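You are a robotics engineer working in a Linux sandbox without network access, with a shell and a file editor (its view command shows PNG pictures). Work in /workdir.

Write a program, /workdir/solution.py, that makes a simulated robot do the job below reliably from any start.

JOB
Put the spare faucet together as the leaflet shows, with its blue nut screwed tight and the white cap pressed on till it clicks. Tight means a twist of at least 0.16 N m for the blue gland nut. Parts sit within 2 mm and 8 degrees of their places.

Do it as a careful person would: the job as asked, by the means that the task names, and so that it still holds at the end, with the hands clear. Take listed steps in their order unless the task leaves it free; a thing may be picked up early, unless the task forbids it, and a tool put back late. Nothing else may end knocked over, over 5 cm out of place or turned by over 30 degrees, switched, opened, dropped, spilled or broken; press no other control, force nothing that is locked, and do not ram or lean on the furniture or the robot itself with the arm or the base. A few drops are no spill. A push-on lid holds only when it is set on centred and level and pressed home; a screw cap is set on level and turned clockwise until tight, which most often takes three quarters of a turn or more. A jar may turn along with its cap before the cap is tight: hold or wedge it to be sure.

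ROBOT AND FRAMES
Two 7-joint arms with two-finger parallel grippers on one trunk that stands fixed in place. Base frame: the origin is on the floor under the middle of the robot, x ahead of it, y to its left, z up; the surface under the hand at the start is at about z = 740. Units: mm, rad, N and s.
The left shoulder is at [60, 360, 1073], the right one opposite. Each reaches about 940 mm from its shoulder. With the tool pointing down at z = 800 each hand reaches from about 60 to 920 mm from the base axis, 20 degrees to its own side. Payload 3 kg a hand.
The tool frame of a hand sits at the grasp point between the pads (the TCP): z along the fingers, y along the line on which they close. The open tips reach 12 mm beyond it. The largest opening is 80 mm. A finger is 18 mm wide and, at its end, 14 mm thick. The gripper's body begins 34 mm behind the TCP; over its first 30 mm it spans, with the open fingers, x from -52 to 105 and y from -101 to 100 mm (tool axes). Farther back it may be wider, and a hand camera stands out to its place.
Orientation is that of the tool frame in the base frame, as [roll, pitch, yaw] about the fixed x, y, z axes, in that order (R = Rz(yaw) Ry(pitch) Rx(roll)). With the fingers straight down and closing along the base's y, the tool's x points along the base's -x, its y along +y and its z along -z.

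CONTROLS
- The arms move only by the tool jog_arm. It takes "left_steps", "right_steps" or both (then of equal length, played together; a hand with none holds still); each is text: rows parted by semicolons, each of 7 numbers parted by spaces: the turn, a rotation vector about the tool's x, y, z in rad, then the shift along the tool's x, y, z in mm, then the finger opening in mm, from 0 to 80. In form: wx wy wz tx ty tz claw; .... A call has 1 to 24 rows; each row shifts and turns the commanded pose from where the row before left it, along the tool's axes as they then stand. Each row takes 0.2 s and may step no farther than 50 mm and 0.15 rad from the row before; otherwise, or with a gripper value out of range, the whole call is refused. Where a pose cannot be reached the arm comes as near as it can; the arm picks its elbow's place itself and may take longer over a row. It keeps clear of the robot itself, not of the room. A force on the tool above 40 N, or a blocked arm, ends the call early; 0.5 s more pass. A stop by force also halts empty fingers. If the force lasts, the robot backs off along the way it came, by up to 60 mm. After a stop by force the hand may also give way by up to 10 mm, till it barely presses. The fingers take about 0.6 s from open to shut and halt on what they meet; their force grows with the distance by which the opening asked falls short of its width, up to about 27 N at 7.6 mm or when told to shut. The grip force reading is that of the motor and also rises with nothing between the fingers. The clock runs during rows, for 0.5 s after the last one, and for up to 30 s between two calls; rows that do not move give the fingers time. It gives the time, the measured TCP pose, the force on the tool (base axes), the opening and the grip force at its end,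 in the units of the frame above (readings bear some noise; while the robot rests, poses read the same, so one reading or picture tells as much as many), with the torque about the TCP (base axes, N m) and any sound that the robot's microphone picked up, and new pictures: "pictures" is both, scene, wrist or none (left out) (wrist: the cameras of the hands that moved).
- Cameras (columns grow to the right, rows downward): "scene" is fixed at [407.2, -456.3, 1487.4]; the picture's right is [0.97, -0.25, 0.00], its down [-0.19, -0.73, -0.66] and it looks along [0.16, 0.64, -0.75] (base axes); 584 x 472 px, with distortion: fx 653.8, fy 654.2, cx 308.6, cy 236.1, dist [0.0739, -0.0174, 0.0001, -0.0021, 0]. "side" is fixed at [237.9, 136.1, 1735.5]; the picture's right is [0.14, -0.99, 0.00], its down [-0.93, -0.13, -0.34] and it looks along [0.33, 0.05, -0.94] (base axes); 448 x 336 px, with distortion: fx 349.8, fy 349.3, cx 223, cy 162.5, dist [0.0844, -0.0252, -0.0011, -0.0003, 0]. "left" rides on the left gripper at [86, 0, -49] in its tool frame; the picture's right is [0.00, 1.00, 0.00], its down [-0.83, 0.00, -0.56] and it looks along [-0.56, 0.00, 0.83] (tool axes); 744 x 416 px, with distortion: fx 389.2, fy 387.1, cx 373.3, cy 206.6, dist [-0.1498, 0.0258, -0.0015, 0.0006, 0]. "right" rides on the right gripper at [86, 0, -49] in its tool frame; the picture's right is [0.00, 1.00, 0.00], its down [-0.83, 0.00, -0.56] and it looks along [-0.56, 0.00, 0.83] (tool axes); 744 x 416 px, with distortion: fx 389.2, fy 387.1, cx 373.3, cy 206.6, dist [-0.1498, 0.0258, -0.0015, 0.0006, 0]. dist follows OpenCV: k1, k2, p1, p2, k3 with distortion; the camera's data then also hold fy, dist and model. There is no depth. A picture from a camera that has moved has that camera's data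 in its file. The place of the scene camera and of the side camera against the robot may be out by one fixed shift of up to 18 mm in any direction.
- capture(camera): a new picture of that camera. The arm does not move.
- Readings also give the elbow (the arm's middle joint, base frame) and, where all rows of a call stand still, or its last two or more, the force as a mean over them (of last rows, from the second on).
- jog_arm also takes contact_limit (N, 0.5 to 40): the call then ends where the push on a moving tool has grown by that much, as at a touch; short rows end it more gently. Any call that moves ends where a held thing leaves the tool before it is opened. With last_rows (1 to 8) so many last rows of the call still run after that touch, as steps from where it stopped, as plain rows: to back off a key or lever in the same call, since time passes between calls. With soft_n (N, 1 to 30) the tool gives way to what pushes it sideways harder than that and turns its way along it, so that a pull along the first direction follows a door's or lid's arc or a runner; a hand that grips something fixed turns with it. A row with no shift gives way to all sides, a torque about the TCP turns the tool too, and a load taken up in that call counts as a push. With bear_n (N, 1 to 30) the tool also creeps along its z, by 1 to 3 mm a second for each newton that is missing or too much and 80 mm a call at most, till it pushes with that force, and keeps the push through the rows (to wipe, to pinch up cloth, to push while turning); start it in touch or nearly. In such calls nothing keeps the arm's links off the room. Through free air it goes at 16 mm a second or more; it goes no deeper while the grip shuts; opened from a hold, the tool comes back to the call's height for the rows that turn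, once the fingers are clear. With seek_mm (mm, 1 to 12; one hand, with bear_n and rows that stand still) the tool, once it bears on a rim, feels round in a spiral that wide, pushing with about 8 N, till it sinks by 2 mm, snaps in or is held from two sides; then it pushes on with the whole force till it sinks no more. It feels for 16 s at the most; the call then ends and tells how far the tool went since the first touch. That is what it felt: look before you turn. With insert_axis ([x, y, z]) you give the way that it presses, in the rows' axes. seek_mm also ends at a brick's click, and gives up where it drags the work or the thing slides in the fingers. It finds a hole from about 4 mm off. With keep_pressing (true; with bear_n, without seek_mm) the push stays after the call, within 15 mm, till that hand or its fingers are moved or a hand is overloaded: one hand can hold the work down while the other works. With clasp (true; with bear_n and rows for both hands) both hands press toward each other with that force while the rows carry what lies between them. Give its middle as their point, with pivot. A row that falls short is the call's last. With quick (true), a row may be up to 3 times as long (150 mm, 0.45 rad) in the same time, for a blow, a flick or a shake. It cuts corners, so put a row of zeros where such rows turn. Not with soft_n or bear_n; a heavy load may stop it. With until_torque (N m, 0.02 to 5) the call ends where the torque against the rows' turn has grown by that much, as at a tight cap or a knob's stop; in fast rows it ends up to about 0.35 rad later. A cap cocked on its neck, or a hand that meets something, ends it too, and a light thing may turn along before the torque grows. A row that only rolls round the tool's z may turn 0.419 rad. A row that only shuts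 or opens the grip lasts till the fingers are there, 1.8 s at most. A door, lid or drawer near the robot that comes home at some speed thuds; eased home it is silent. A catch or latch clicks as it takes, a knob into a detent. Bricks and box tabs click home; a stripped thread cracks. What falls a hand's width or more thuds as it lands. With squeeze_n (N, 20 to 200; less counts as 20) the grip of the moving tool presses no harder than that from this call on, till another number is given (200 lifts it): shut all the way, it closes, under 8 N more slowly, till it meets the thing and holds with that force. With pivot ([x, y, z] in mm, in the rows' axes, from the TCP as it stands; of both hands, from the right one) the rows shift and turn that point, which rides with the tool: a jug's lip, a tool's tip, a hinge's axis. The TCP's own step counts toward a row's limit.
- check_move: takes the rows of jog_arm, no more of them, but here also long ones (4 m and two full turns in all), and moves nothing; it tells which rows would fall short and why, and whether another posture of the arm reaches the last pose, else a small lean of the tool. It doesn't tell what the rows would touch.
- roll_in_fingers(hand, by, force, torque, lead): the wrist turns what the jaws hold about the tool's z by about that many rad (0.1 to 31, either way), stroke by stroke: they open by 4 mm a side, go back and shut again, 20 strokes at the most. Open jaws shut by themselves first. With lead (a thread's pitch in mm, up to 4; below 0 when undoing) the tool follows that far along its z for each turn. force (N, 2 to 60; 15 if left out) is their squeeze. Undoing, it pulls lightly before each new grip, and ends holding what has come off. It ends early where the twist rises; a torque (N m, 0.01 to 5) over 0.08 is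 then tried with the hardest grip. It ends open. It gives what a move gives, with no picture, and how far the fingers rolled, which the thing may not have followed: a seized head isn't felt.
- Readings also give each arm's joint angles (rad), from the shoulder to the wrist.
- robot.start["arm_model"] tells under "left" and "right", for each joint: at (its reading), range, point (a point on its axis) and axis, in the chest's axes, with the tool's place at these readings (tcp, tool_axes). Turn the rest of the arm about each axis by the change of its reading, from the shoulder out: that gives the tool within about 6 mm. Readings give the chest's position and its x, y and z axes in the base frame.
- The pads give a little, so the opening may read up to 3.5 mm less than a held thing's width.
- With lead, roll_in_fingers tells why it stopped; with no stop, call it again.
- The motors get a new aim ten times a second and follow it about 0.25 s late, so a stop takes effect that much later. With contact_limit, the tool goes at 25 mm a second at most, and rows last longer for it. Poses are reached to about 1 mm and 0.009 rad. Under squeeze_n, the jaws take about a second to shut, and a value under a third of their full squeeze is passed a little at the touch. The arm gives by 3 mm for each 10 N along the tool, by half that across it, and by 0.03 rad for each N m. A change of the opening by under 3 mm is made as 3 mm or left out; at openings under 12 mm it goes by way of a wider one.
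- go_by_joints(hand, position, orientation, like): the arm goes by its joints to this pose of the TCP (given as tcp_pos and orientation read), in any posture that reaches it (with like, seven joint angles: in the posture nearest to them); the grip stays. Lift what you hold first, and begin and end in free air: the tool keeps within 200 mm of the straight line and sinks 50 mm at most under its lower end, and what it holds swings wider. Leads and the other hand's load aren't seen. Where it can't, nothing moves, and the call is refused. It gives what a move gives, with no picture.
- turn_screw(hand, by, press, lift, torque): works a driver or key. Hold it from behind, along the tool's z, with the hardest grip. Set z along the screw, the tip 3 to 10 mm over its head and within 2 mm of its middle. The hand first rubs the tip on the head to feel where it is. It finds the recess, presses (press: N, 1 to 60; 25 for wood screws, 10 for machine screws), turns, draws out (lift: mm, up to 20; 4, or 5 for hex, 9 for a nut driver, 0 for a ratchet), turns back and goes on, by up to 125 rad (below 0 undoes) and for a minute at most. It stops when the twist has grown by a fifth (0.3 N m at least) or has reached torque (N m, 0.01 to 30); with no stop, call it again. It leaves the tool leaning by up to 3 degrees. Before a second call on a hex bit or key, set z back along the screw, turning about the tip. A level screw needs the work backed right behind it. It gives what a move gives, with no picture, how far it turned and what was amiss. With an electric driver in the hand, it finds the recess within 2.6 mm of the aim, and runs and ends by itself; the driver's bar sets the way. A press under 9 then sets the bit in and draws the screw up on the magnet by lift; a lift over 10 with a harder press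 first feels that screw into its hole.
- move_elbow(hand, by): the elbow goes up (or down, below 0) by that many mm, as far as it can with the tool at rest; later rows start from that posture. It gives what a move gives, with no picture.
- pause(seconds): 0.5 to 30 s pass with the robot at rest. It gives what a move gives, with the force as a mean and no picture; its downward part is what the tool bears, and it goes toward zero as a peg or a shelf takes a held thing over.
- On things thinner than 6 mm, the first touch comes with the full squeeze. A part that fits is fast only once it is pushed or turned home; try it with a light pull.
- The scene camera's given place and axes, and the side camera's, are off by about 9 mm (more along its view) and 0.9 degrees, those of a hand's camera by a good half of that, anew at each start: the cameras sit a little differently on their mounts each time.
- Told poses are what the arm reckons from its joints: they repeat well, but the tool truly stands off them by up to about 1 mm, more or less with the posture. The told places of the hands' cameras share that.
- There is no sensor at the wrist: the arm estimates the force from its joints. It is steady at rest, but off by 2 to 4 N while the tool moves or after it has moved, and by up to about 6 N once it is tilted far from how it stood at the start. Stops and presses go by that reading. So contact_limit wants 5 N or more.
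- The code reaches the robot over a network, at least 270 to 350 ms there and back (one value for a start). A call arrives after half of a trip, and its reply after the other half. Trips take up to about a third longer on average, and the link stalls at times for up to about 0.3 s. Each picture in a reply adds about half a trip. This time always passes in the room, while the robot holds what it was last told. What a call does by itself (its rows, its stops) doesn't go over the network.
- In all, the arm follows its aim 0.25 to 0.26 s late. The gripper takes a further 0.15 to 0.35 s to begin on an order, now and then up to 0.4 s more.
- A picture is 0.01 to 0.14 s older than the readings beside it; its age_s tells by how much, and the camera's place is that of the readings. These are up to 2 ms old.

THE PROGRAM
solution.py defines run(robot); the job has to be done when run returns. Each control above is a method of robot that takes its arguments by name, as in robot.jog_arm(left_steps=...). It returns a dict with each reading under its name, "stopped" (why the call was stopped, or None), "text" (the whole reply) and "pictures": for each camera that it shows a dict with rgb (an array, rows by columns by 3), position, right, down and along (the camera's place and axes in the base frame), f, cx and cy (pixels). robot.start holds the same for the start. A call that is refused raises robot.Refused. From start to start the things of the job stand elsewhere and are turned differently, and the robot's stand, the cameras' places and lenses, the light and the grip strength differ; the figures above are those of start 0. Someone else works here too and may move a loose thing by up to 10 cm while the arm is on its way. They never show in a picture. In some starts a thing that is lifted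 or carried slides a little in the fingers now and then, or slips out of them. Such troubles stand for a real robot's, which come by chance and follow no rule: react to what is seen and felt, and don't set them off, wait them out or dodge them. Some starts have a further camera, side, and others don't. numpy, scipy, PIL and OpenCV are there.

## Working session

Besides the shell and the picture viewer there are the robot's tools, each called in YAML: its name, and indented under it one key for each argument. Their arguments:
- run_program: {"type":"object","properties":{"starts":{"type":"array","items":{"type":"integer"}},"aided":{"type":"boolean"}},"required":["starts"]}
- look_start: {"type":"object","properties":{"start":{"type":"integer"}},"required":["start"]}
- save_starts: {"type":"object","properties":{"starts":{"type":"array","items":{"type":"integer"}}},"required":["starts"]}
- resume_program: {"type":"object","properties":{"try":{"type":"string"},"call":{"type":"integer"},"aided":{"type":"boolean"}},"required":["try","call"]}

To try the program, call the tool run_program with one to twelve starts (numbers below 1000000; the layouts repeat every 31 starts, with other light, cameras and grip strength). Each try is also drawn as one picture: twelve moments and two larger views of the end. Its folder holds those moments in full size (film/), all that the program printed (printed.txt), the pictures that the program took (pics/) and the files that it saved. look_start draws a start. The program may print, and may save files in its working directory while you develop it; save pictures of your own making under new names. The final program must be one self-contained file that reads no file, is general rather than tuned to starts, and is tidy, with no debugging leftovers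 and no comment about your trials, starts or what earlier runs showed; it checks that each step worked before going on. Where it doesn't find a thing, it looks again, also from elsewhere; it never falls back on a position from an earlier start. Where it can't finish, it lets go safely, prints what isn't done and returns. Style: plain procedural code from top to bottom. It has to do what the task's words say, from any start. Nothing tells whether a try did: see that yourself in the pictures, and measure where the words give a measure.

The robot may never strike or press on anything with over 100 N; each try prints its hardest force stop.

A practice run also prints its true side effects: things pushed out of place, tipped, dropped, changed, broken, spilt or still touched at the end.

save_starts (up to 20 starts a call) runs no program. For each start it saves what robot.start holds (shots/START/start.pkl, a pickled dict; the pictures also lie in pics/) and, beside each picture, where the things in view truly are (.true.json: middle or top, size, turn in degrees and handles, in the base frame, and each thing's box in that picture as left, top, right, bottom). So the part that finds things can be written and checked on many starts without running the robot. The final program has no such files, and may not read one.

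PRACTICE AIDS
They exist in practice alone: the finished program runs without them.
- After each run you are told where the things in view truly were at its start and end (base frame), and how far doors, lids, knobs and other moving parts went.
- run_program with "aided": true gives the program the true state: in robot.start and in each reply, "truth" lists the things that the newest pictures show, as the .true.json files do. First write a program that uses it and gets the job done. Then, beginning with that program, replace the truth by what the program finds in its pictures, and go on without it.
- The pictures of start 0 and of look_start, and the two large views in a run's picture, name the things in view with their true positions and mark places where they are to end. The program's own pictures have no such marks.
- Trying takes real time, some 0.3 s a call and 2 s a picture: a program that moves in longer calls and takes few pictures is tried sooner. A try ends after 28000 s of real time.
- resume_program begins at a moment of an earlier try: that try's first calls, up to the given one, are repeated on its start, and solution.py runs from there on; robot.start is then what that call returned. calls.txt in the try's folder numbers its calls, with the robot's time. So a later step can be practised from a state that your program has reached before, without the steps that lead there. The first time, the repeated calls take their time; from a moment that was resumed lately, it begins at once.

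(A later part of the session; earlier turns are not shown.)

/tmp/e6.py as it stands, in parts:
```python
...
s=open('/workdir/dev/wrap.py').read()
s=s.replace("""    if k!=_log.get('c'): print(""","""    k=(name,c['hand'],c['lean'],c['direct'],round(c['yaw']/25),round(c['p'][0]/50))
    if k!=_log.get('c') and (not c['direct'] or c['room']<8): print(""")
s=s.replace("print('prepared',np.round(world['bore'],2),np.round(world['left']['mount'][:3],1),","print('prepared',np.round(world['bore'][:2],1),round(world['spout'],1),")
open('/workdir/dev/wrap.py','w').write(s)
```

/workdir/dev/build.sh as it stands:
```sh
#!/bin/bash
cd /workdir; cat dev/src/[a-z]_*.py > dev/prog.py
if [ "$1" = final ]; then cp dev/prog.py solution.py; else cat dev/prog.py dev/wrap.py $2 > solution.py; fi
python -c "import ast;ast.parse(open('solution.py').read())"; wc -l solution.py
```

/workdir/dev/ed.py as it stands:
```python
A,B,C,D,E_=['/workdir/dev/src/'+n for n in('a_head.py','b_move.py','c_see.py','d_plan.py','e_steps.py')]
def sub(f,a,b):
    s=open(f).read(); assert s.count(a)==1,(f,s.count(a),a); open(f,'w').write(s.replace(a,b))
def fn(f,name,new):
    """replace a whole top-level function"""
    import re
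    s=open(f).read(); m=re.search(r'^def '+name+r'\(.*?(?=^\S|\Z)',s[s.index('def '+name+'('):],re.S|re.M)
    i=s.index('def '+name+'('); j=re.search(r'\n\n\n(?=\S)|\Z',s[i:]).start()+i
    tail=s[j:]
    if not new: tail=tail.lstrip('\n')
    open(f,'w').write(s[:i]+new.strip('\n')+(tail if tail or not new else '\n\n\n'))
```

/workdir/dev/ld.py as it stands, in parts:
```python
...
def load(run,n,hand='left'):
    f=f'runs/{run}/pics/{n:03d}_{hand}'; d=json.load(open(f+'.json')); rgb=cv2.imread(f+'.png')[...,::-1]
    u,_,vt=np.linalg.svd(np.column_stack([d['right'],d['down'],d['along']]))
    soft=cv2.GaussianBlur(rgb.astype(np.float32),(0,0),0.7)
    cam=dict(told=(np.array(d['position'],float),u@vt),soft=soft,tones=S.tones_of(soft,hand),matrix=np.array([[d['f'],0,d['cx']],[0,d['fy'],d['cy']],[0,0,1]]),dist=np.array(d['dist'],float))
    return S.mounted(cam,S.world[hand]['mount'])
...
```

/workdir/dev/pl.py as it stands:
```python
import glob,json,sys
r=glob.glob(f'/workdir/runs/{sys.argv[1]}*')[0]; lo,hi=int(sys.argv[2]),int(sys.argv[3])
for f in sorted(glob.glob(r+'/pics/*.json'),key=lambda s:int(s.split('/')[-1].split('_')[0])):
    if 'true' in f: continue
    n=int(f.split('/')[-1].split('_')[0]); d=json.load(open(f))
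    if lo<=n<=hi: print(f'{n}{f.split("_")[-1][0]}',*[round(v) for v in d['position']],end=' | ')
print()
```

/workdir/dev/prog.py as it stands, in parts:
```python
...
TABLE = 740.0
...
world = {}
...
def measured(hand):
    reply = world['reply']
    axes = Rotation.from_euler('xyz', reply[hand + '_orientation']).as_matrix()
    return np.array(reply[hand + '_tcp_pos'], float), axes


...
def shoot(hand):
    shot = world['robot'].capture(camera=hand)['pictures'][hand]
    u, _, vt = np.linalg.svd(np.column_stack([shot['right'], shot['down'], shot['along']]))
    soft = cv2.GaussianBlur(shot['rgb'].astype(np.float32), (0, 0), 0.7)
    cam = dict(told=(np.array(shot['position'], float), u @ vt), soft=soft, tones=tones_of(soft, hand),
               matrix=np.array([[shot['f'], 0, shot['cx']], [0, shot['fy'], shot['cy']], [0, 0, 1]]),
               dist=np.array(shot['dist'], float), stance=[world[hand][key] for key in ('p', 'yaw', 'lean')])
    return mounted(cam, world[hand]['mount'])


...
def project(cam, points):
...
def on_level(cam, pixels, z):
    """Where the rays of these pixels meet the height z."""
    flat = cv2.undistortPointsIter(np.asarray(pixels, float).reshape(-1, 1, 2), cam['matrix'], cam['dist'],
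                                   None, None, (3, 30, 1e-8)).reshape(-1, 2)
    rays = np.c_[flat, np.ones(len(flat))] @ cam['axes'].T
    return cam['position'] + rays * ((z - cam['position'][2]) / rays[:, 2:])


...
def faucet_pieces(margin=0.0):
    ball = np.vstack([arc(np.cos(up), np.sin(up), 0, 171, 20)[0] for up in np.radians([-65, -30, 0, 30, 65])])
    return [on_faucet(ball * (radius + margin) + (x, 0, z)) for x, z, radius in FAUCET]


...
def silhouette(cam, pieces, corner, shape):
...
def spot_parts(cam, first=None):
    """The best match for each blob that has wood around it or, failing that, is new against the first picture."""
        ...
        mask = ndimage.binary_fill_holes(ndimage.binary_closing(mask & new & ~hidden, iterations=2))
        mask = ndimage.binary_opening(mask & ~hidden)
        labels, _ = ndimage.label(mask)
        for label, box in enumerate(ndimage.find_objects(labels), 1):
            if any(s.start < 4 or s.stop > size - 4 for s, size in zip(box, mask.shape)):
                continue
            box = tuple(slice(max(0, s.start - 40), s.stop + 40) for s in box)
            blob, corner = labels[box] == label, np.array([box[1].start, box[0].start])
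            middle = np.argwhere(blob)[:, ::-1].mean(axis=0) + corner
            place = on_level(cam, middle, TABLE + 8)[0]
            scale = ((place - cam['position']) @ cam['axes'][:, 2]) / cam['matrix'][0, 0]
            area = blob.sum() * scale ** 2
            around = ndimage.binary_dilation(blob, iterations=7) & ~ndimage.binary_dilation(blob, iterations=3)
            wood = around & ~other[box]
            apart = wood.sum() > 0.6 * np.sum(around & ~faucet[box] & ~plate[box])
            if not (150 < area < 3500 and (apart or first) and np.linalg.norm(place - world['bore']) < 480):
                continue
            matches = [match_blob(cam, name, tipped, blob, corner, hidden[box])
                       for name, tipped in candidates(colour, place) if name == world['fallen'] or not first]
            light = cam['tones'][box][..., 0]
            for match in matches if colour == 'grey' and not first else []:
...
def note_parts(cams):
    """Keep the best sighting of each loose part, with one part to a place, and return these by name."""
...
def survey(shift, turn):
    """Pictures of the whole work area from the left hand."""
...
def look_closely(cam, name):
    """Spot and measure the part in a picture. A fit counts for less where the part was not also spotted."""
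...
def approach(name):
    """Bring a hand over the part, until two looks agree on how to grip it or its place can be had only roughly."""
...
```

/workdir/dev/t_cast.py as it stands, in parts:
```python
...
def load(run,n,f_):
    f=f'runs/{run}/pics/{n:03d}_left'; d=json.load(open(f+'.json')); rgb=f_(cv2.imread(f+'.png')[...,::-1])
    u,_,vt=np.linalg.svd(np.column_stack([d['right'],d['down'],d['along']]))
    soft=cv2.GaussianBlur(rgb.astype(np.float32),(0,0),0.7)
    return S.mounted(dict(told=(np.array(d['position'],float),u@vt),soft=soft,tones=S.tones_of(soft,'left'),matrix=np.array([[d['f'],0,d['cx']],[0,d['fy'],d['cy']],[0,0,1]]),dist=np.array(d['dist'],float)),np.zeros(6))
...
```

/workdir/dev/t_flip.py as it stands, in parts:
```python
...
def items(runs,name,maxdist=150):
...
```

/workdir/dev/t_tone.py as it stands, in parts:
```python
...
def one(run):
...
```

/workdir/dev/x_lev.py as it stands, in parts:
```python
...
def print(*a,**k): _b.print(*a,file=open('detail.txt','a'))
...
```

View /workdir/dev/m.png

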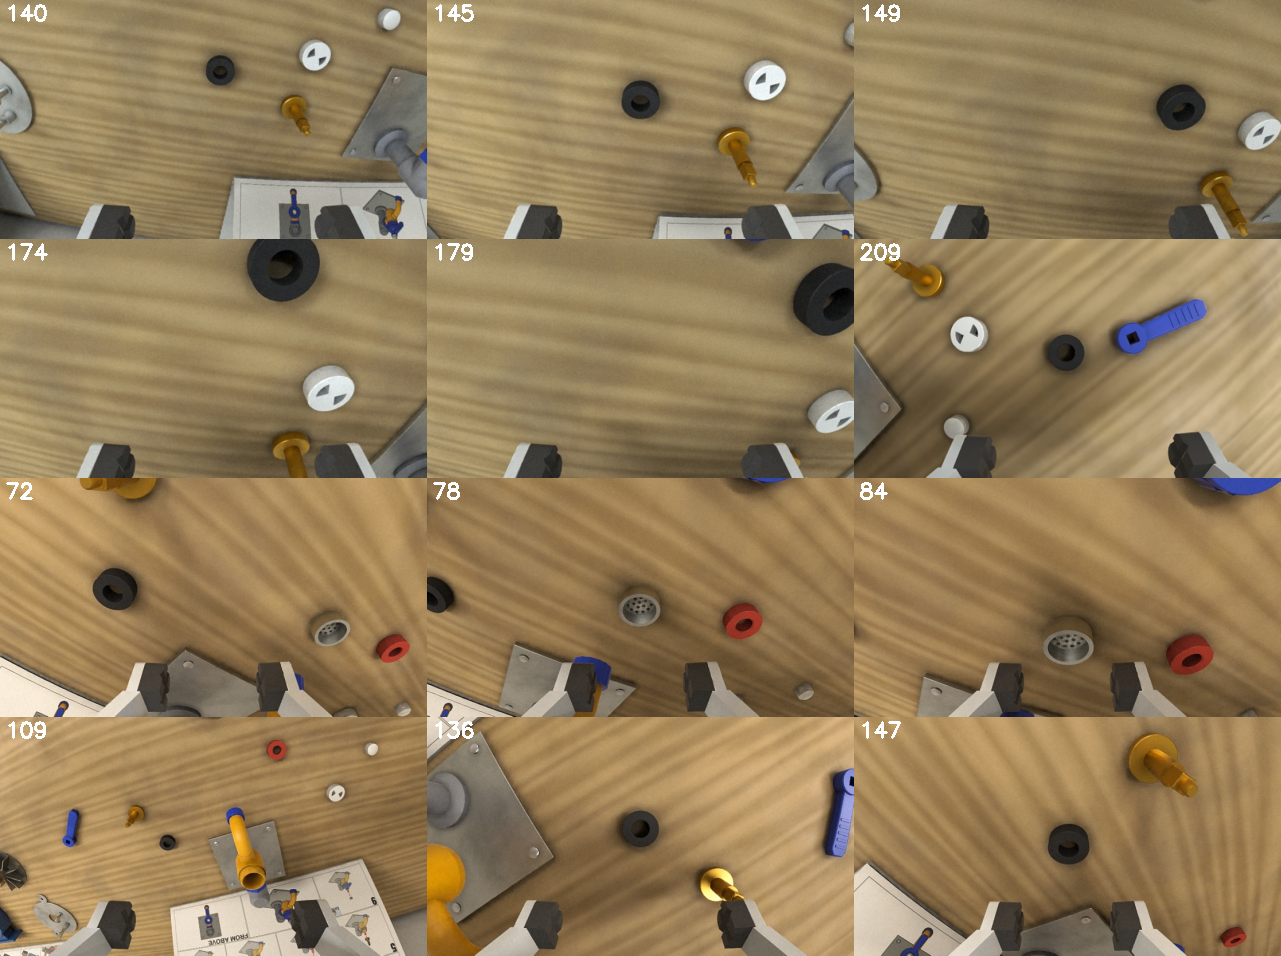

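```bash
cd /workdir; cat > dev/t_rep.py <<'E'
import sys; sys.path.insert(0,'/workdir/dev')
from t_tone import *
def setup(run):
    r=one(run); S.world.update(spout=r['dirw'][0],parts={},todo=list(S.PARTS),fallen=None); S.world['right']=dict(mount=np.zeros(6))
    S.note_parts([load(run,n) for n in r['fs'][:4]]); show(); return r
def show(): print('   ',{n:np.round(p['pose'][:2]).astype(int).tolist() for n,p in S.world['parts'].items()})
def spots(cam): print('   ',[(m['name'],round(m['score'],2),*np.round(m['pose'][:2]).astype(int).tolist()) for m in S.spot_parts(cam)])
E
cat > /tmp/q6.py <<'E'
import sys; sys.path.insert(0,'/workdir/dev')
from t_rep import *
run='080_start7046'; setup(run); S.world['todo'].remove('strainer'); del S.world['parts']['strainer']
for n in (140,145,149,157,168,174,179):
    c=load(run,n,'right'); print(n,S.world['right']['wood']); spots(c); s=S.look_closely(c,'seat ring'); print('   q',s['quality'],s.get('pose'))
    if n==145: print(np.round(c['tones'][174:190:4,352],2), np.round(c['soft'][174:190:4,352]))
run='080_start7050'; setup(run)
for n in (72,78,84):
    c=load(run,n); print(n); spots(c); s=S.look_closely(c,'strainer'); print('   q',s['quality'],s.get('pose')); show()
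E
python /tmp/q6.py
```

```text
    {'nut': [677, 224], 'strainer': [476, 231], 'packing ring': [546, 60], 'cap': [646, -22], 'disc': [696, -83], 'lever': [608, -177], 'spindle': [755, -83], 'seat ring': [727, -170]}
140 [ 4.910188    0.12771606 -0.32491207]
    [('cap', np.float64(0.93), 644, -7), ('disc', np.float64(0.95), 695, -72), ('seat ring', np.float64(0.95), 726, -164), ('spindle', np.float64(0.96), 758, -74)]
   q 1.0 [ 726.45843994 -163.61549828  740.            0.        ]
145 [ 4.910188    0.12771606 -0.32491207]
    [('disc', np.float64(0.92), 696, -71), ('seat ring', np.float64(0.92), 728, -164), ('spindle', np.float64(0.93), 761, -72)]
   q 1.0 [ 728.42510934 -164.20960106  740.            0.        ]
[[-0.94 -0.16  0.3 ]
 [-0.96 -0.13  0.35]
 [-0.98 -0.15  0.34]
 [-1.03 -0.14  0.35]] [[45. 47. 46.]
 [46. 46. 48.]
 [44. 45. 45.]
 [42. 42. 43.]]
149 [ 4.910188    0.12771606 -0.32491207]
    [('seat ring', np.float64(0.88), 689, -142), ('spindle', np.float64(0.89), 766, -65)]
   q 0.9 [ 689.45467872 -140.85463502  740.            0.        ]
157 [ 4.910188    0.12771606 -0.32491207]
    [('seat ring', np.float64(-0.75), 590, -226)]
   q -0.15 [ 690.45467872 -138.85463502  740.            0.        ]
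168 [ 4.910188    0.12771606 -0.32491207]
    [('seat ring', np.float64(0.89), 621, -117)]
   q 0.975 [ 620.13604492 -115.98365176  740.            0.        ]
174 [ 4.910188    0.12771606 -0.32491207]
    [('disc', np.float64(0.88), 700, -70)]
   q -0.07168570094897102 [ 622.56275962 -121.27901596  740.            0.        ]
179 [ 4.910188    0.12771606 -0.32491207]
    []
   q -0.030909112662387397 [ 618.40112161 -124.26852279  740.            0.        ]
    {'nut': [528, 86], 'packing ring': [625, 159], 'cap': [665, 307], 'disc': [721, 243], 'strainer': [690, -2], 'lever': [658, -240], 'seat ring': [723, -60], 'spindle': [652, -86]}
72
    [('seat ring', np.float64(0.95), 723, -61), ('strainer', np.float64(0.82), 650, 85), ('packing ring', np.float64(0.96), 624, 159)]
   q 1.0 [649.67976912  82.55764343 740.           0.        ]
    {'nut': [528, 86], 'packing ring': [624, 159], 'cap': [665, 307], 'disc': [721, 243], 'strainer': [650, 83], 'lever': [658, -240], 'seat ring': [723, -61], 'spindle': [652, -86]}
78
    [('strainer', np.float64(0.87), 651, 83), ('cap', np.float64(0.88), 665, 310), ('packing ring', np.float64(0.96), 625, 158)]
   q 1.0 [650.19825365  82.11236458 740.           0.        ]
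    {'nut': [528, 86], 'packing ring': [625, 158], 'cap': [665, 310], 'disc': [721, 243], 'strainer': [650, 82], 'lever': [658, -240], 'seat ring': [723, -61], 'spindle': [652, -86]}
84
    [('strainer', np.float64(0.85), 652, 83), ('seat ring', np.float64(0.71), 709, 64), ('packing ring', np.float64(0.97), 625, 159)]
   q 1.0 [650.58620714  82.38015016 740.           0.        ]
    {'nut': [528, 86], 'packing ring': [625, 159], 'cap': [665, 310], 'disc': [721, 243], 'strainer': [651, 82], 'lever': [658, -240], 'seat ring': [709, 64], 'spindle': [652, -86]}
```

```bash
cd /workdir; cat > /tmp/q7.py <<'E'
import sys; sys.path.insert(0,'/workdir/dev')
from t_rep import *
run='080_start7050'; setup(run)
c=load(run,84); mb=S.match_blob; im=cv2.imread(f'runs/{run}/pics/084_left.png')
def spy(cam,name,tipped,blob,corner,hidden):
    m=mb(cam,name,tipped,blob,corner,hidden)
    cs,_=cv2.findContours(blob.astype(np.uint8),0,1); cv2.drawContours(im,[k+corner for k in cs],-1,(0,255,0),1); return m
S.match_blob=spy; spots(c)
f=S.silhouette(c,S.faucet_pieces(4),(0,0),im.shape[:2]); cs,_=cv2.findContours(f.astype(np.uint8),0,1); cv2.drawContours(im,cs,-1,(0,0,255),1)
cv2.imwrite('dev/m.png',im)
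E
python /tmp/q7.py
```

```text
    {'nut': [528, 86], 'packing ring': [625, 159], 'cap': [665, 307], 'disc': [721, 243], 'strainer': [690, -2], 'lever': [658, -240], 'seat ring': [723, -60], 'spindle': [652, -86]}
    [('strainer', np.float64(0.85), 652, 83), ('seat ring', np.float64(0.71), 709, 64), ('packing ring', np.float64(0.97), 625, 159)]
```

View /workdir/dev/m.png

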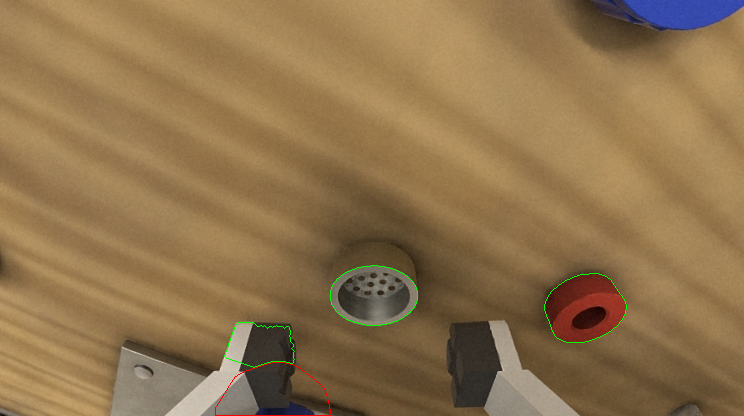

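```bash
cd /workdir; python - <<'E'
import sys; sys.path.insert(0,'dev')
from ed import *
sub(C,"""               dist=np.array(shot['dist'], float), stance=[world[hand][key] for key in ('p', 'yaw', 'lean')])
""","""               dist=np.array(shot['dist'], float), stance=[world[hand][key] for key in ('p', 'yaw', 'lean')],
               fingertips=p + np.outer((-1, 1), axes[:, 1]) * (world['reply'][hand + '_opening'] / 2 + 7))
""")
sub(C,"""    soft = cv2.GaussianBlur(shot['rgb'].astype(np.float32), (0, 0), 0.7)
""","""    soft = cv2.GaussianBlur(shot['rgb'].astype(np.float32), (0, 0), 0.7)
    p, axes = measured(hand)
""")
sub(C,"""            middle = np.argwhere(blob)[:, ::-1].mean(axis=0) + corner
            place = on_level(cam, middle, TABLE + 8)[0]
""","""            middle = np.argwhere(blob)[:, ::-1].mean(axis=0) + corner
            if colour == 'grey' and cdist([middle], project(cam, cam['fingertips'])).min() < 40:
                continue
            place = on_level(cam, middle, TABLE + 8)[0]
""")
E
dev/build.sh final
cat > dev/t_fing.py <<'E'
import sys,glob,pickle,cv2,numpy as np
sys.path.insert(0,'/workdir'); import solution as S
def cam_of(f):
    d=pickle.load(open(f,'rb')); p=dict(d['pic']); p['rgb']=cv2.imdecode(p['rgb'],1)
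    class R:
        def capture(s,camera): return {'pictures':{camera:p}}
    S.world.update(d['world']); S.world.update(robot=R(),reply=d['reply']); S.world[d['hand']]=d['arm']
    return S.shoot(d['hand']),p['rgb'][...,::-1].copy()
if __name__=='__main__':
    ims=[]
    fs=sorted(glob.glob('runs/078_start7041/p*approach.pkl'))[::4][:4]+sorted(glob.glob('runs/078_start7030/p*approach.pkl'))[3::4][:3]+sorted(glob.glob('runs/078_start7030/p*survey.pkl'))[:2]
    for f in fs:
        c,im=cam_of(f)
        for q in S.project(c,c['fingertips']): cv2.circle(im,tuple(np.round(q).astype(int).tolist()),40,(0,0,255),2)
        ims.append(cv2.resize(im[200:],None,fx=.57,fy=.57,interpolation=cv2.INTER_AREA))
    while len(ims)%3: ims.append(ims[0]*0)
    cv2.imwrite('dev/m.png',np.vstack([np.hstack(ims[i:i+3]) for i in range(0,len(ims),3)]))
E
python dev/t_fing.py
```

```text
1494 solution.py
```

View /workdir/dev/m.png

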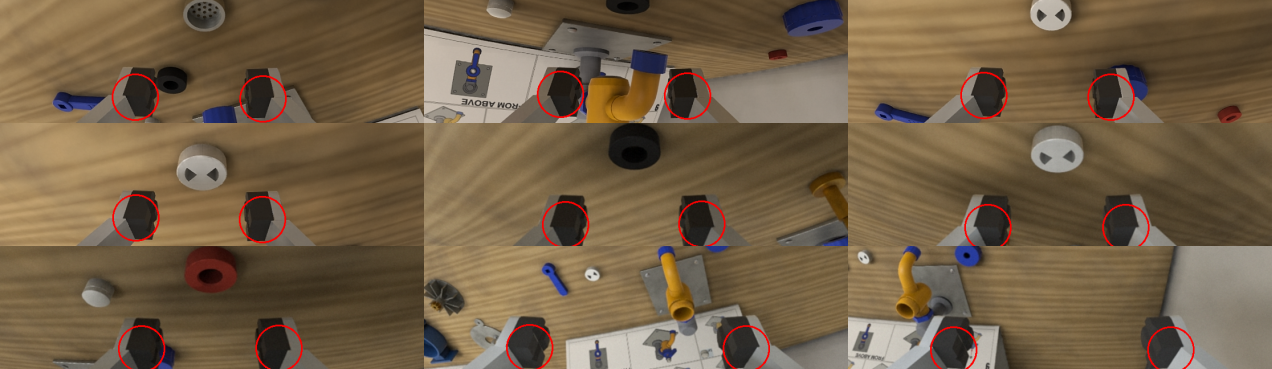

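```bash
cd /workdir; python - <<'E'
import sys; sys.path.insert(0,'dev')
from ed import *
sub(C,"""               fingertips=p + np.outer((-1, 1), axes[:, 1]) * (world['reply'][hand + '_opening'] / 2 + 7))
""","""               fingertips=[p + axes @ (4, side * aside, 0) for side in (-1, 1)])
""")
sub(C,"""    p, axes = measured(hand)
    cam = dict(""","""    (p, axes), aside = measured(hand), world['reply'][hand + '_opening'] / 2 + 7
    cam = dict(""")
sub('/workdir/dev/ld.py',"dist=np.array(d['dist'],float))","dist=np.array(d['dist'],float),fingertips=[(0,0,3000.)])")
E
dev/build.sh final; cp solution.py dev/final_v9.py; python dev/t_fing.py; awk 'length>120' solution.py | wc -l; sed -n '/^def shoot/,/^def mounted/p' solution.py
```

```text
1494 solution.py
0
def shoot(hand):
    shot = world['robot'].capture(camera=hand)['pictures'][hand]
    u, _, vt = np.linalg.svd(np.column_stack([shot['right'], shot['down'], shot['along']]))
    soft = cv2.GaussianBlur(shot['rgb'].astype(np.float32), (0, 0), 0.7)
    (p, axes), aside = measured(hand), world['reply'][hand + '_opening'] / 2 + 7
    cam = dict(told=(np.array(shot['position'], float), u @ vt), soft=soft, tones=tones_of(soft, hand),
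               matrix=np.array([[shot['f'], 0, shot['cx']], [0, shot['fy'], shot['cy']], [0, 0, 1]]),
               dist=np.array(shot['dist'], float), stance=[world[hand][key] for key in ('p', 'yaw', 'lean')],
               fingertips=[p + axes @ (4, side * aside, 0) for side in (-1, 1)])
    return mounted(cam, world[hand]['mount'])


def mounted(cam, mount):
```

run_program:
  starts: [7053,7054,7055,7056,7057,7058,7059,7060,7061,7062,7063,7081]

```text
start 7053: the program ran to its end; ended at 1063 s after 648 calls; force stops 0; side effects: none; picture: runs/081_start7053/film.png
truly, at the start (base frame, mm): steel strainer cup middle [733.0, 217.0, 746.0], turned 119.0 degrees; black seat ring middle [596.0, -94.0, 745.0], turned -20.0 degrees; white valve disc middle [612.0, 277.0, 745.0], turned 46.0 degrees; brass spindle middle [680.0, -275.0, 766.0], turned -71.0 degrees; red packing ring middle [845.0, 168.0, 745.0], turned -36.0 degrees; blue faucet lever middle [732.0, -53.0, 746.0], turned -72.0 degrees; blue gland nut middle [548.0, 42.0, 748.0], turned 11.0 degrees; white lever cap middle [655.0, 214.0, 746.0], turned -123.0 degrees; faucet leaflet middle [979.0, -15.0, 873.0], turned -90.0 degrees
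truly, at the end (base frame, mm): steel strainer cup middle [720.0, 70.0, 800.0], turned 126.0 degrees; black seat ring middle [720.0, 70.0, 811.0], turned 15.0 degrees; white valve disc middle [720.0, 70.0, 822.0], turned 90.0 degrees; brass spindle middle [720.0, 70.0, 854.0], turned 0.0 degrees; red packing ring middle [720.0, 70.0, 841.0], turned -43.0 degrees; blue faucet lever middle [692.0, 70.0, 867.0], turned 180.0 degrees; blue gland nut middle [720.0, 70.0, 844.0], turned 42.0 degrees; white lever cap middle [720.0, 70.0, 880.0], turned -113.0 degrees; fan wheel middle [620.0, -460.0, 761.0], turned -90.0 degrees
fitting the spindle: the looks of the right camera do not agree
fitting the packing ring: stopped in row 6 (left hand): the held thing left the tool; the commanded pose is now the measured one

start 7054: the program ran to its end; ended at 831 s after 533 calls; force stops 0; side effects: none; picture: runs/081_start7054/film.png
truly, at the start (base frame, mm): steel strainer cup middle [563.0, 451.0, 746.0], turned -152.0 degrees; black seat ring middle [711.0, 342.0, 745.0], turned -18.0 degrees; white valve disc middle [859.0, 430.0, 745.0], turned -138.0 degrees; brass spindle middle [613.0, -3.0, 766.0], turned 11.0 degrees; red packing ring middle [823.0, 359.0, 745.0], turned 4.0 degrees; blue faucet lever middle [729.0, -120.0, 746.0], turned 32.0 degrees; blue gland nut middle [547.0, 116.0, 748.0], turned 75.0 degrees; white lever cap middle [606.0, 108.0, 746.0], turned 41.0 degrees
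truly, at the end (base frame, mm): steel strainer cup middle [720.0, 170.0, 800.0], turned -164.0 degrees; black seat ring middle [720.0, 170.0, 811.0], turned -14.0 degrees; white valve disc middle [720.0, 170.0, 822.0], turned -90.0 degrees; brass spindle middle [720.0, 170.0, 854.0], turned 0.0 degrees; red packing ring middle [720.0, 170.0, 841.0], turned 5.0 degrees; blue faucet lever middle [692.0, 170.0, 867.0], turned 180.0 degrees; blue gland nut middle [720.0, 170.0, 844.0], turned 109.0 degrees; white lever cap middle [720.0, 170.0, 880.0], turned -10.0 degrees; fan wheel middle [620.0, -360.0, 761.0], turned -90.0 degrees

start 7055: the program ran to its end; ended at 857 s after 537 calls; force stops 0; side effects: none; picture: runs/081_start7055/film.png
truly, at the start (base frame, mm): steel strainer cup middle [567.0, 297.0, 746.0], turned 49.0 degrees; black seat ring middle [751.0, 191.0, 745.0], turned -114.0 degrees; white valve disc middle [657.0, 6.0, 745.0], turned 52.0 degrees; brass spindle middle [553.0, -236.0, 766.0], turned 14.0 degrees; red packing ring middle [621.0, 85.0, 745.0], turned 60.0 degrees; blue faucet lever middle [806.0, -79.0, 746.0], turned 97.0 degrees; blue gland nut middle [673.0, -68.0, 748.0], turned 35.0 degrees; white lever cap middle [814.0, 168.0, 746.0], turned 89.0 degrees; fan wheel middle [620.0, -460.0, 761.0], turned -90.0 degrees; blower side plate middle [787.0, -459.0, 765.0], turned -70.0 degrees
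truly, at the end (base frame, mm): steel strainer cup middle [720.0, 71.0, 800.0], turned 59.0 degrees; black seat ring middle [720.0, 71.0, 811.0], turned -91.0 degrees; white valve disc middle [720.0, 71.0, 822.0], turned 90.0 degrees; brass spindle middle [720.0, 70.0, 854.0], turned 90.0 degrees; red packing ring middle [720.0, 70.0, 841.0], turned 150.0 degrees; blue faucet lever middle [692.0, 70.0, 867.0], turned -180.0 degrees; blue gland nut middle [720.0, 70.0, 844.0], turned 70.0 degrees; white lever cap middle [720.0, 70.0, 880.0], turned 79.0 degrees; fan wheel middle [620.0, -460.0, 761.0], turned -90.0 degrees; faucet leaflet middle [952.0, 173.0, 873.0], turned -91.0 degrees

start 7056: the program ran to its end; ended at 653 s after 387 calls; force stops 0; side effects: none; picture: runs/081_start7056/film.png
truly, at the start (base frame, mm): steel strainer cup middle [587.0, 467.0, 746.0], turned -34.0 degrees; black seat ring middle [466.0, 60.0, 745.0], turned 153.0 degrees; white valve disc middle [549.0, 369.0, 745.0], turned 15.0 degrees; brass spindle middle [449.0, -83.0, 766.0], turned 47.0 degrees; red packing ring middle [561.0, 283.0, 745.0], turned 115.0 degrees; blue faucet lever middle [644.0, 20.0, 746.0], turned 26.0 degrees; blue gland nut middle [541.0, 93.0, 748.0], turned 47.0 degrees; white lever cap middle [739.0, 451.0, 746.0], turned 106.0 degrees; fan wheel middle [570.0, -360.0, 761.0], turned -90.0 degrees
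truly, at the end (base frame, mm): steel strainer cup middle [670.0, 170.0, 800.0], turned -45.0 degrees; black seat ring middle [670.0, 170.0, 811.0], turned 179.0 degrees; white valve disc middle [670.0, 170.0, 822.0], turned -92.0 degrees; brass spindle middle [670.0, 170.0, 854.0], turned 89.0 degrees; red packing ring middle [670.0, 170.0, 841.0], turned 136.0 degrees; blue faucet lever middle [642.0, 171.0, 867.0], turned 179.0 degrees; blue gland nut middle [670.0, 170.0, 844.0], turned 48.0 degrees; white lever cap middle [670.0, 170.0, 880.0], turned 96.0 degrees; faucet leaflet middle [920.0, 265.0, 873.0], turned -88.0 degrees; fan wheel middle [570.0, -360.0, 761.0], turned -90.0 degrees; blue blower case middle [687.0, -595.0, 770.0], turned -90.0 degrees

start 7057: the program ran to its end; ended at 688 s after 409 calls; force stops 0; side effects: none; picture: runs/081_start7057/film.png
truly, at the start (base frame, mm): steel strainer cup middle [531.0, 262.0, 746.0], turned 80.0 degrees; black seat ring middle [568.0, 22.0, 745.0], turned 43.0 degrees; white valve disc middle [608.0, 308.0, 745.0], turned -159.0 degrees; brass spindle middle [654.0, 246.0, 766.0], turned 83.0 degrees; red packing ring middle [758.0, 361.0, 745.0], turned 70.0 degrees; blue faucet lever middle [471.0, -67.0, 746.0], turned -19.0 degrees; blue gland nut middle [542.0, 178.0, 748.0], turned -139.0 degrees; white lever cap middle [465.0, 157.0, 746.0], turned 153.0 degrees
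truly, at the end (base frame, mm): steel strainer cup middle [670.0, 120.0, 800.0], turned 89.0 degrees; black seat ring middle [670.0, 121.0, 811.0], turned 34.0 degrees; white valve disc middle [670.0, 120.0, 822.0], turned -91.0 degrees; brass spindle middle [671.0, 120.0, 854.0], turned 90.0 degrees; red packing ring middle [670.0, 120.0, 841.0], turned 70.0 degrees; blue faucet lever middle [642.0, 120.0, 867.0], turned -180.0 degrees; blue gland nut middle [670.0, 120.0, 844.0], turned -114.0 degrees; white lever cap middle [670.0, 120.0, 880.0], turned -177.0 degrees; fan wheel middle [570.0, -410.0, 761.0], turned -90.0 degrees; faucet leaflet middle [908.0, 196.0, 873.0], turned -95.0 degrees

start 7058: the program ran to its end; ended at 757 s after 482 calls; force stops 0; side effects: none; picture: runs/081_start7058/film.png
truly, at the start (base frame, mm): steel strainer cup middle [603.0, 150.0, 746.0], turned 0.0 degrees; black seat ring middle [534.0, 156.0, 745.0], turned -85.0 degrees; white valve disc middle [481.0, -107.0, 745.0], turned -76.0 degrees; brass spindle middle [570.0, -198.0, 766.0], turned -70.0 degrees; red packing ring middle [710.0, -41.0, 745.0], turned 175.0 degrees; blue faucet lever middle [669.0, -138.0, 746.0], turned 120.0 degrees; blue gland nut middle [448.0, 66.0, 748.0], turned -174.0 degrees; white lever cap middle [598.0, -143.0, 746.0], turned 80.0 degrees
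truly, at the end (base frame, mm): steel strainer cup middle [670.0, 70.0, 800.0], turned 54.0 degrees; black seat ring middle [670.0, 70.0, 811.0], turned -66.0 degrees; white valve disc middle [670.0, 70.0, 822.0], turned -90.0 degrees; brass spindle middle [670.0, 70.0, 854.0], turned 0.0 degrees; red packing ring middle [670.0, 70.0, 841.0], turned -144.0 degrees; blue faucet lever middle [642.0, 70.0, 867.0], turned -180.0 degrees; blue gland nut middle [670.0, 70.0, 844.0], turned -136.0 degrees; white lever cap middle [670.0, 70.0, 880.0], turned 120.0 degrees; fan wheel middle [570.0, -460.0, 761.0], turned -90.0 degrees

start 7059: the program ran to its end; ended at 861 s after 521 calls; force stops 0; side effects: none; picture: runs/081_start7059/film.png
truly, at the start (base frame, mm): steel strainer cup middle [753.0, 380.0, 746.0], turned -44.0 degrees; black seat ring middle [697.0, 26.0, 745.0], turned -154.0 degrees; white valve disc middle [671.0, 274.0, 745.0], turned 20.0 degrees; brass spindle middle [787.0, 200.0, 766.0], turned -89.0 degrees; red packing ring middle [525.0, 258.0, 745.0], turned -101.0 degrees; blue faucet lever middle [734.0, -57.0, 746.0], turned -41.0 degrees; blue gland nut middle [594.0, 153.0, 748.0], turned -95.0 degrees; white lever cap middle [703.0, 375.0, 746.0], turned -91.0 degrees
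truly, at the end (base frame, mm): steel strainer cup middle [720.0, 120.0, 800.0], turned -43.0 degrees; black seat ring middle [720.0, 120.0, 811.0], turned 128.0 degrees; white valve disc middle [720.0, 120.0, 822.0], turned 91.0 degrees; brass spindle middle [720.0, 120.0, 854.0], turned 0.0 degrees; red packing ring middle [721.0, 120.0, 841.0], turned -92.0 degrees; blue faucet lever middle [692.0, 120.0, 867.0], turned -179.0 degrees; blue gland nut middle [720.0, 120.0, 844.0], turned -3.0 degrees; white lever cap middle [720.0, 120.0, 880.0], turned -32.0 degrees; fan wheel middle [620.0, -410.0, 761.0], turned -90.0 degrees
fitting the cap: stopped in row 7 (left hand): the held thing left the tool; the commanded pose is now the measured one
fitting the cap: stopped in row 2 (left hand): the held thing left the tool; the commanded pose is now the measured one

start 7060: the program ran to its end; ended at 790 s after 487 calls; force stops 0; side effects: none; picture: runs/081_start7060/film.png
truly, at the start (base frame, mm): steel strainer cup middle [855.0, 359.0, 746.0], turned 125.0 degrees; black seat ring middle [737.0, 320.0, 745.0], turned 20.0 degrees; white valve disc middle [556.0, 288.0, 745.0], turned 62.0 degrees; brass spindle middle [535.0, -17.0, 766.0], turned 83.0 degrees; red packing ring middle [488.0, 352.0, 745.0], turned 74.0 degrees; blue faucet lever middle [633.0, -229.0, 746.0], turned 164.0 degrees; blue gland nut middle [483.0, 202.0, 748.0], turned 54.0 degrees; white lever cap middle [644.0, 227.0, 746.0], turned 74.0 degrees; faucet leaflet middle [905.0, 80.0, 873.0], turned -89.0 degrees
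truly, at the end (base frame, mm): steel strainer cup middle [670.0, 120.0, 800.0], turned 162.0 degrees; black seat ring middle [670.0, 121.0, 811.0], turned 23.0 degrees; white valve disc middle [670.0, 120.0, 822.0], turned 91.0 degrees; brass spindle middle [670.0, 120.0, 854.0], turned 89.0 degrees; red packing ring middle [670.0, 120.0, 841.0], turned 73.0 degrees; blue faucet lever middle [642.0, 120.0, 867.0], turned 179.0 degrees; blue gland nut middle [670.0, 120.0, 844.0], turned 78.0 degrees; white lever cap middle [670.0, 120.0, 880.0], turned 143.0 degrees; fan wheel middle [570.0, -410.0, 761.0], turned -90.0 degrees

start 7061: the program ran to its end; ended at 903 s after 540 calls; force stops 0; side effects: none; picture: runs/081_start7061/film.png
truly, at the start (base frame, mm): steel strainer cup middle [719.0, 271.0, 746.0], turned -60.0 degrees; black seat ring middle [538.0, -7.0, 745.0], turned 55.0 degrees; white valve disc middle [765.0, -76.0, 745.0], turned 103.0 degrees; brass spindle middle [679.0, 80.0, 766.0], turned -90.0 degrees; red packing ring middle [648.0, 244.0, 745.0], turned 162.0 degrees; blue faucet lever middle [757.0, -154.0, 746.0], turned 0.0 degrees; blue gland nut middle [764.0, 161.0, 748.0], turned -126.0 degrees; white lever cap middle [658.0, 167.0, 746.0], turned -83.0 degrees; fan wheel middle [720.0, -460.0, 761.0], turned -90.0 degrees
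truly, at the end (base frame, mm): steel strainer cup middle [820.0, 71.0, 800.0], turned -51.0 degrees; black seat ring middle [820.0, 70.0, 811.0], turned 85.0 degrees; white valve disc middle [820.0, 70.0, 822.0], turned 90.0 degrees; brass spindle middle [820.0, 70.0, 854.0], turned -90.0 degrees; red packing ring middle [820.0, 70.0, 841.0], turned 171.0 degrees; blue faucet lever middle [792.0, 70.0, 867.0], turned 180.0 degrees; blue gland nut middle [820.0, 70.0, 844.0], turned -72.0 degrees; white lever cap middle [820.0, 70.0, 880.0], turned -63.0 degrees

start 7062: the program ran to its end; ended at 771 s after 472 calls; force stops 0; side effects: none; picture: runs/081_start7062/film.png
truly, at the start (base frame, mm): steel strainer cup middle [737.0, 487.0, 746.0], turned 159.0 degrees; black seat ring middle [617.0, 78.0, 745.0], turned 6.0 degrees; white valve disc middle [461.0, 336.0, 745.0], turned -10.0 degrees; brass spindle middle [681.0, 281.0, 766.0], turned 29.0 degrees; red packing ring middle [627.0, 420.0, 745.0], turned -105.0 degrees; blue faucet lever middle [711.0, 58.0, 746.0], turned -130.0 degrees; blue gland nut middle [575.0, -21.0, 748.0], turned 77.0 degrees; white lever cap middle [623.0, 195.0, 746.0], turned -99.0 degrees
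truly, at the end (base frame, mm): steel strainer cup middle [720.0, 170.0, 800.0], turned 147.0 degrees; black seat ring middle [720.0, 170.0, 811.0], turned -10.0 degrees; white valve disc middle [720.0, 170.0, 822.0], turned 91.0 degrees; brass spindle middle [720.0, 170.0, 854.0], turned 91.0 degrees; red packing ring middle [720.0, 170.0, 841.0], turned -106.0 degrees; blue faucet lever middle [692.0, 169.0, 867.0], turned -179.0 degrees; blue gland nut middle [720.0, 170.0, 844.0], turned 122.0 degrees; white lever cap middle [720.0, 170.0, 880.0], turned -90.0 degrees; faucet leaflet middle [931.0, 292.0, 873.0], turned -77.0 degrees; fan wheel middle [620.0, -360.0, 761.0], turned -90.0 degrees
fitting the cap: stopped in row 12 (left hand): the held thing left the tool; the commanded pose is now the measured one

start 7063: the program ran to its end; ended at 840 s after 519 calls; force stops 0; side effects: none; picture: runs/081_start7063/film.png
truly, at the start (base frame, mm): steel strainer cup middle [533.0, -8.0, 746.0], turned 132.0 degrees; black seat ring middle [583.0, -210.0, 745.0], turned 34.0 degrees; white valve disc middle [602.0, -120.0, 745.0], turned 139.0 degrees; brass spindle middle [368.0, -25.0, 766.0], turned -170.0 degrees; red packing ring middle [561.0, 93.0, 745.0], turned 32.0 degrees; blue faucet lever middle [682.0, -247.0, 746.0], turned -116.0 degrees; blue gland nut middle [573.0, 203.0, 748.0], turned -19.0 degrees; white lever cap middle [581.0, 345.0, 746.0], turned 28.0 degrees; blower side plate middle [737.0, -459.0, 765.0], turned -70.0 degrees; fan wheel middle [570.0, -460.0, 761.0], turned -90.0 degrees
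truly, at the end (base frame, mm): steel strainer cup middle [670.0, 70.0, 800.0], turned 130.0 degrees; black seat ring middle [670.0, 70.0, 811.0], turned 94.0 degrees; white valve disc middle [670.0, 71.0, 822.0], turned -88.0 degrees; brass spindle middle [670.0, 70.0, 854.0], turned -91.0 degrees; red packing ring middle [670.0, 70.0, 841.0], turned 106.0 degrees; blue faucet lever middle [642.0, 70.0, 867.0], turned 179.0 degrees; blue gland nut middle [670.0, 70.0, 844.0], turned 1.0 degrees; white lever cap middle [670.0, 70.0, 880.0], turned 29.0 degrees; fan wheel middle [570.0, -460.0, 761.0], turned -90.0 degrees; faucet leaflet middle [896.0, 161.0, 873.0], turned -82.0 degrees

start 7081: the program ran to its end; ended at 836 s after 507 calls; force stops 0; side effects: none; picture: runs/081_start7081/film.png
truly, at the start (base frame, mm): steel strainer cup middle [689.0, -3.0, 746.0], turned -25.0 degrees; black seat ring middle [722.0, -61.0, 745.0], turned -43.0 degrees; white valve disc middle [721.0, 241.0, 745.0], turned -115.0 degrees; brass spindle middle [651.0, -88.0, 766.0], turned -149.0 degrees; red packing ring middle [624.0, 157.0, 745.0], turned -40.0 degrees; blue faucet lever middle [636.0, -221.0, 746.0], turned 135.0 degrees; blue gland nut middle [527.0, 84.0, 748.0], turned -159.0 degrees; white lever cap middle [665.0, 307.0, 746.0], turned 94.0 degrees; fan wheel middle [670.0, -460.0, 761.0], turned -90.0 degrees
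truly, at the end (base frame, mm): steel strainer cup middle [770.0, 70.0, 800.0], turned -3.0 degrees; black seat ring middle [770.0, 70.0, 811.0], turned -100.0 degrees; white valve disc middle [770.0, 70.0, 822.0], turned -91.0 degrees; brass spindle middle [770.0, 70.0, 854.0], turned -89.0 degrees; red packing ring middle [770.0, 70.0, 841.0], turned -20.0 degrees; blue faucet lever middle [742.0, 69.0, 867.0], turned -179.0 degrees; blue gland nut middle [770.0, 70.0, 844.0], turned -124.0 degrees; white lever cap middle [770.0, 70.0, 880.0], turned 104.0 degrees; fan wheel middle [670.0, -460.0, 761.0], turned -90.0 degrees
```

```bash
cd /workdir; python dev/pl.py 081_start7053 150 330; cat > /tmp/q8.py <<'E'
import sys; sys.path.insert(0,'/workdir/dev')
from t_rep import *
run='081_start7053'; setup(run)
for n in ('strainer','seat ring','disc'): S.world['todo'].remove(n); del S.world['parts'][n]
for n in sorted(int(f.split('/')[-1].split('_')[0]) for f in glob.glob(f'runs/{run}/pics/*_right.json'))[1:9]:
    c=load(run,n,'right'); s=S.look_closely(c,'spindle'); print(n,'q',round(s['quality'],2),np.round(s.get('pose')))
E
python /tmp/q8.py
```

```text
151l 688 70 971 | 156l 612 363 863 | 162l 614 365 832 | 180l 648 71 947 | 184l 688 71 971 | 189l 688 71 972 | 205l 688 71 971 | 219r 594 -279 959 | 223r 593 -284 899 | 227r 573 -333 870 | 232r 651 -196 859 | 239r 663 -361 859 | 245r 651 -202 849 | 250r 651 -252 874 | 263l 546 85 1087 | 266l 593 336 1107 | 273l 405 335 1127 | 281l 409 3 1122 | 290l 729 -284 923 | 306r 668 -313 959 | 313r 665 -313 899 | 317r 641 -362 868 | 323r 727 -226 858 | 328r 733 -392 858 | 
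    {'disc': [611, 277], 'nut': [548, 43], 'lever': [724, -27], 'cap': [654, 214], 'packing ring': [845, 169], 'seat ring': [596, -95], 'strainer': [733, 218], 'spindle': [680, -273]}
219 q 1.0 [ 679. -277.  740.    0.]
223 q 1.0 [ 680. -276.  740.    0.]
227 q -0.15 [ 676. -280.  740.    0.]
232 q -0.15 [ 677. -279.  740.    0.]
239 q 0.75 [ 758. -309.  740.    0.]
245 q 0.85 [ 754. -315.  740.    0.]
250 q 1.0 [ 753. -312.  740.    0.]
306 q 1.0 [ 750. -310.  740.    0.]
```

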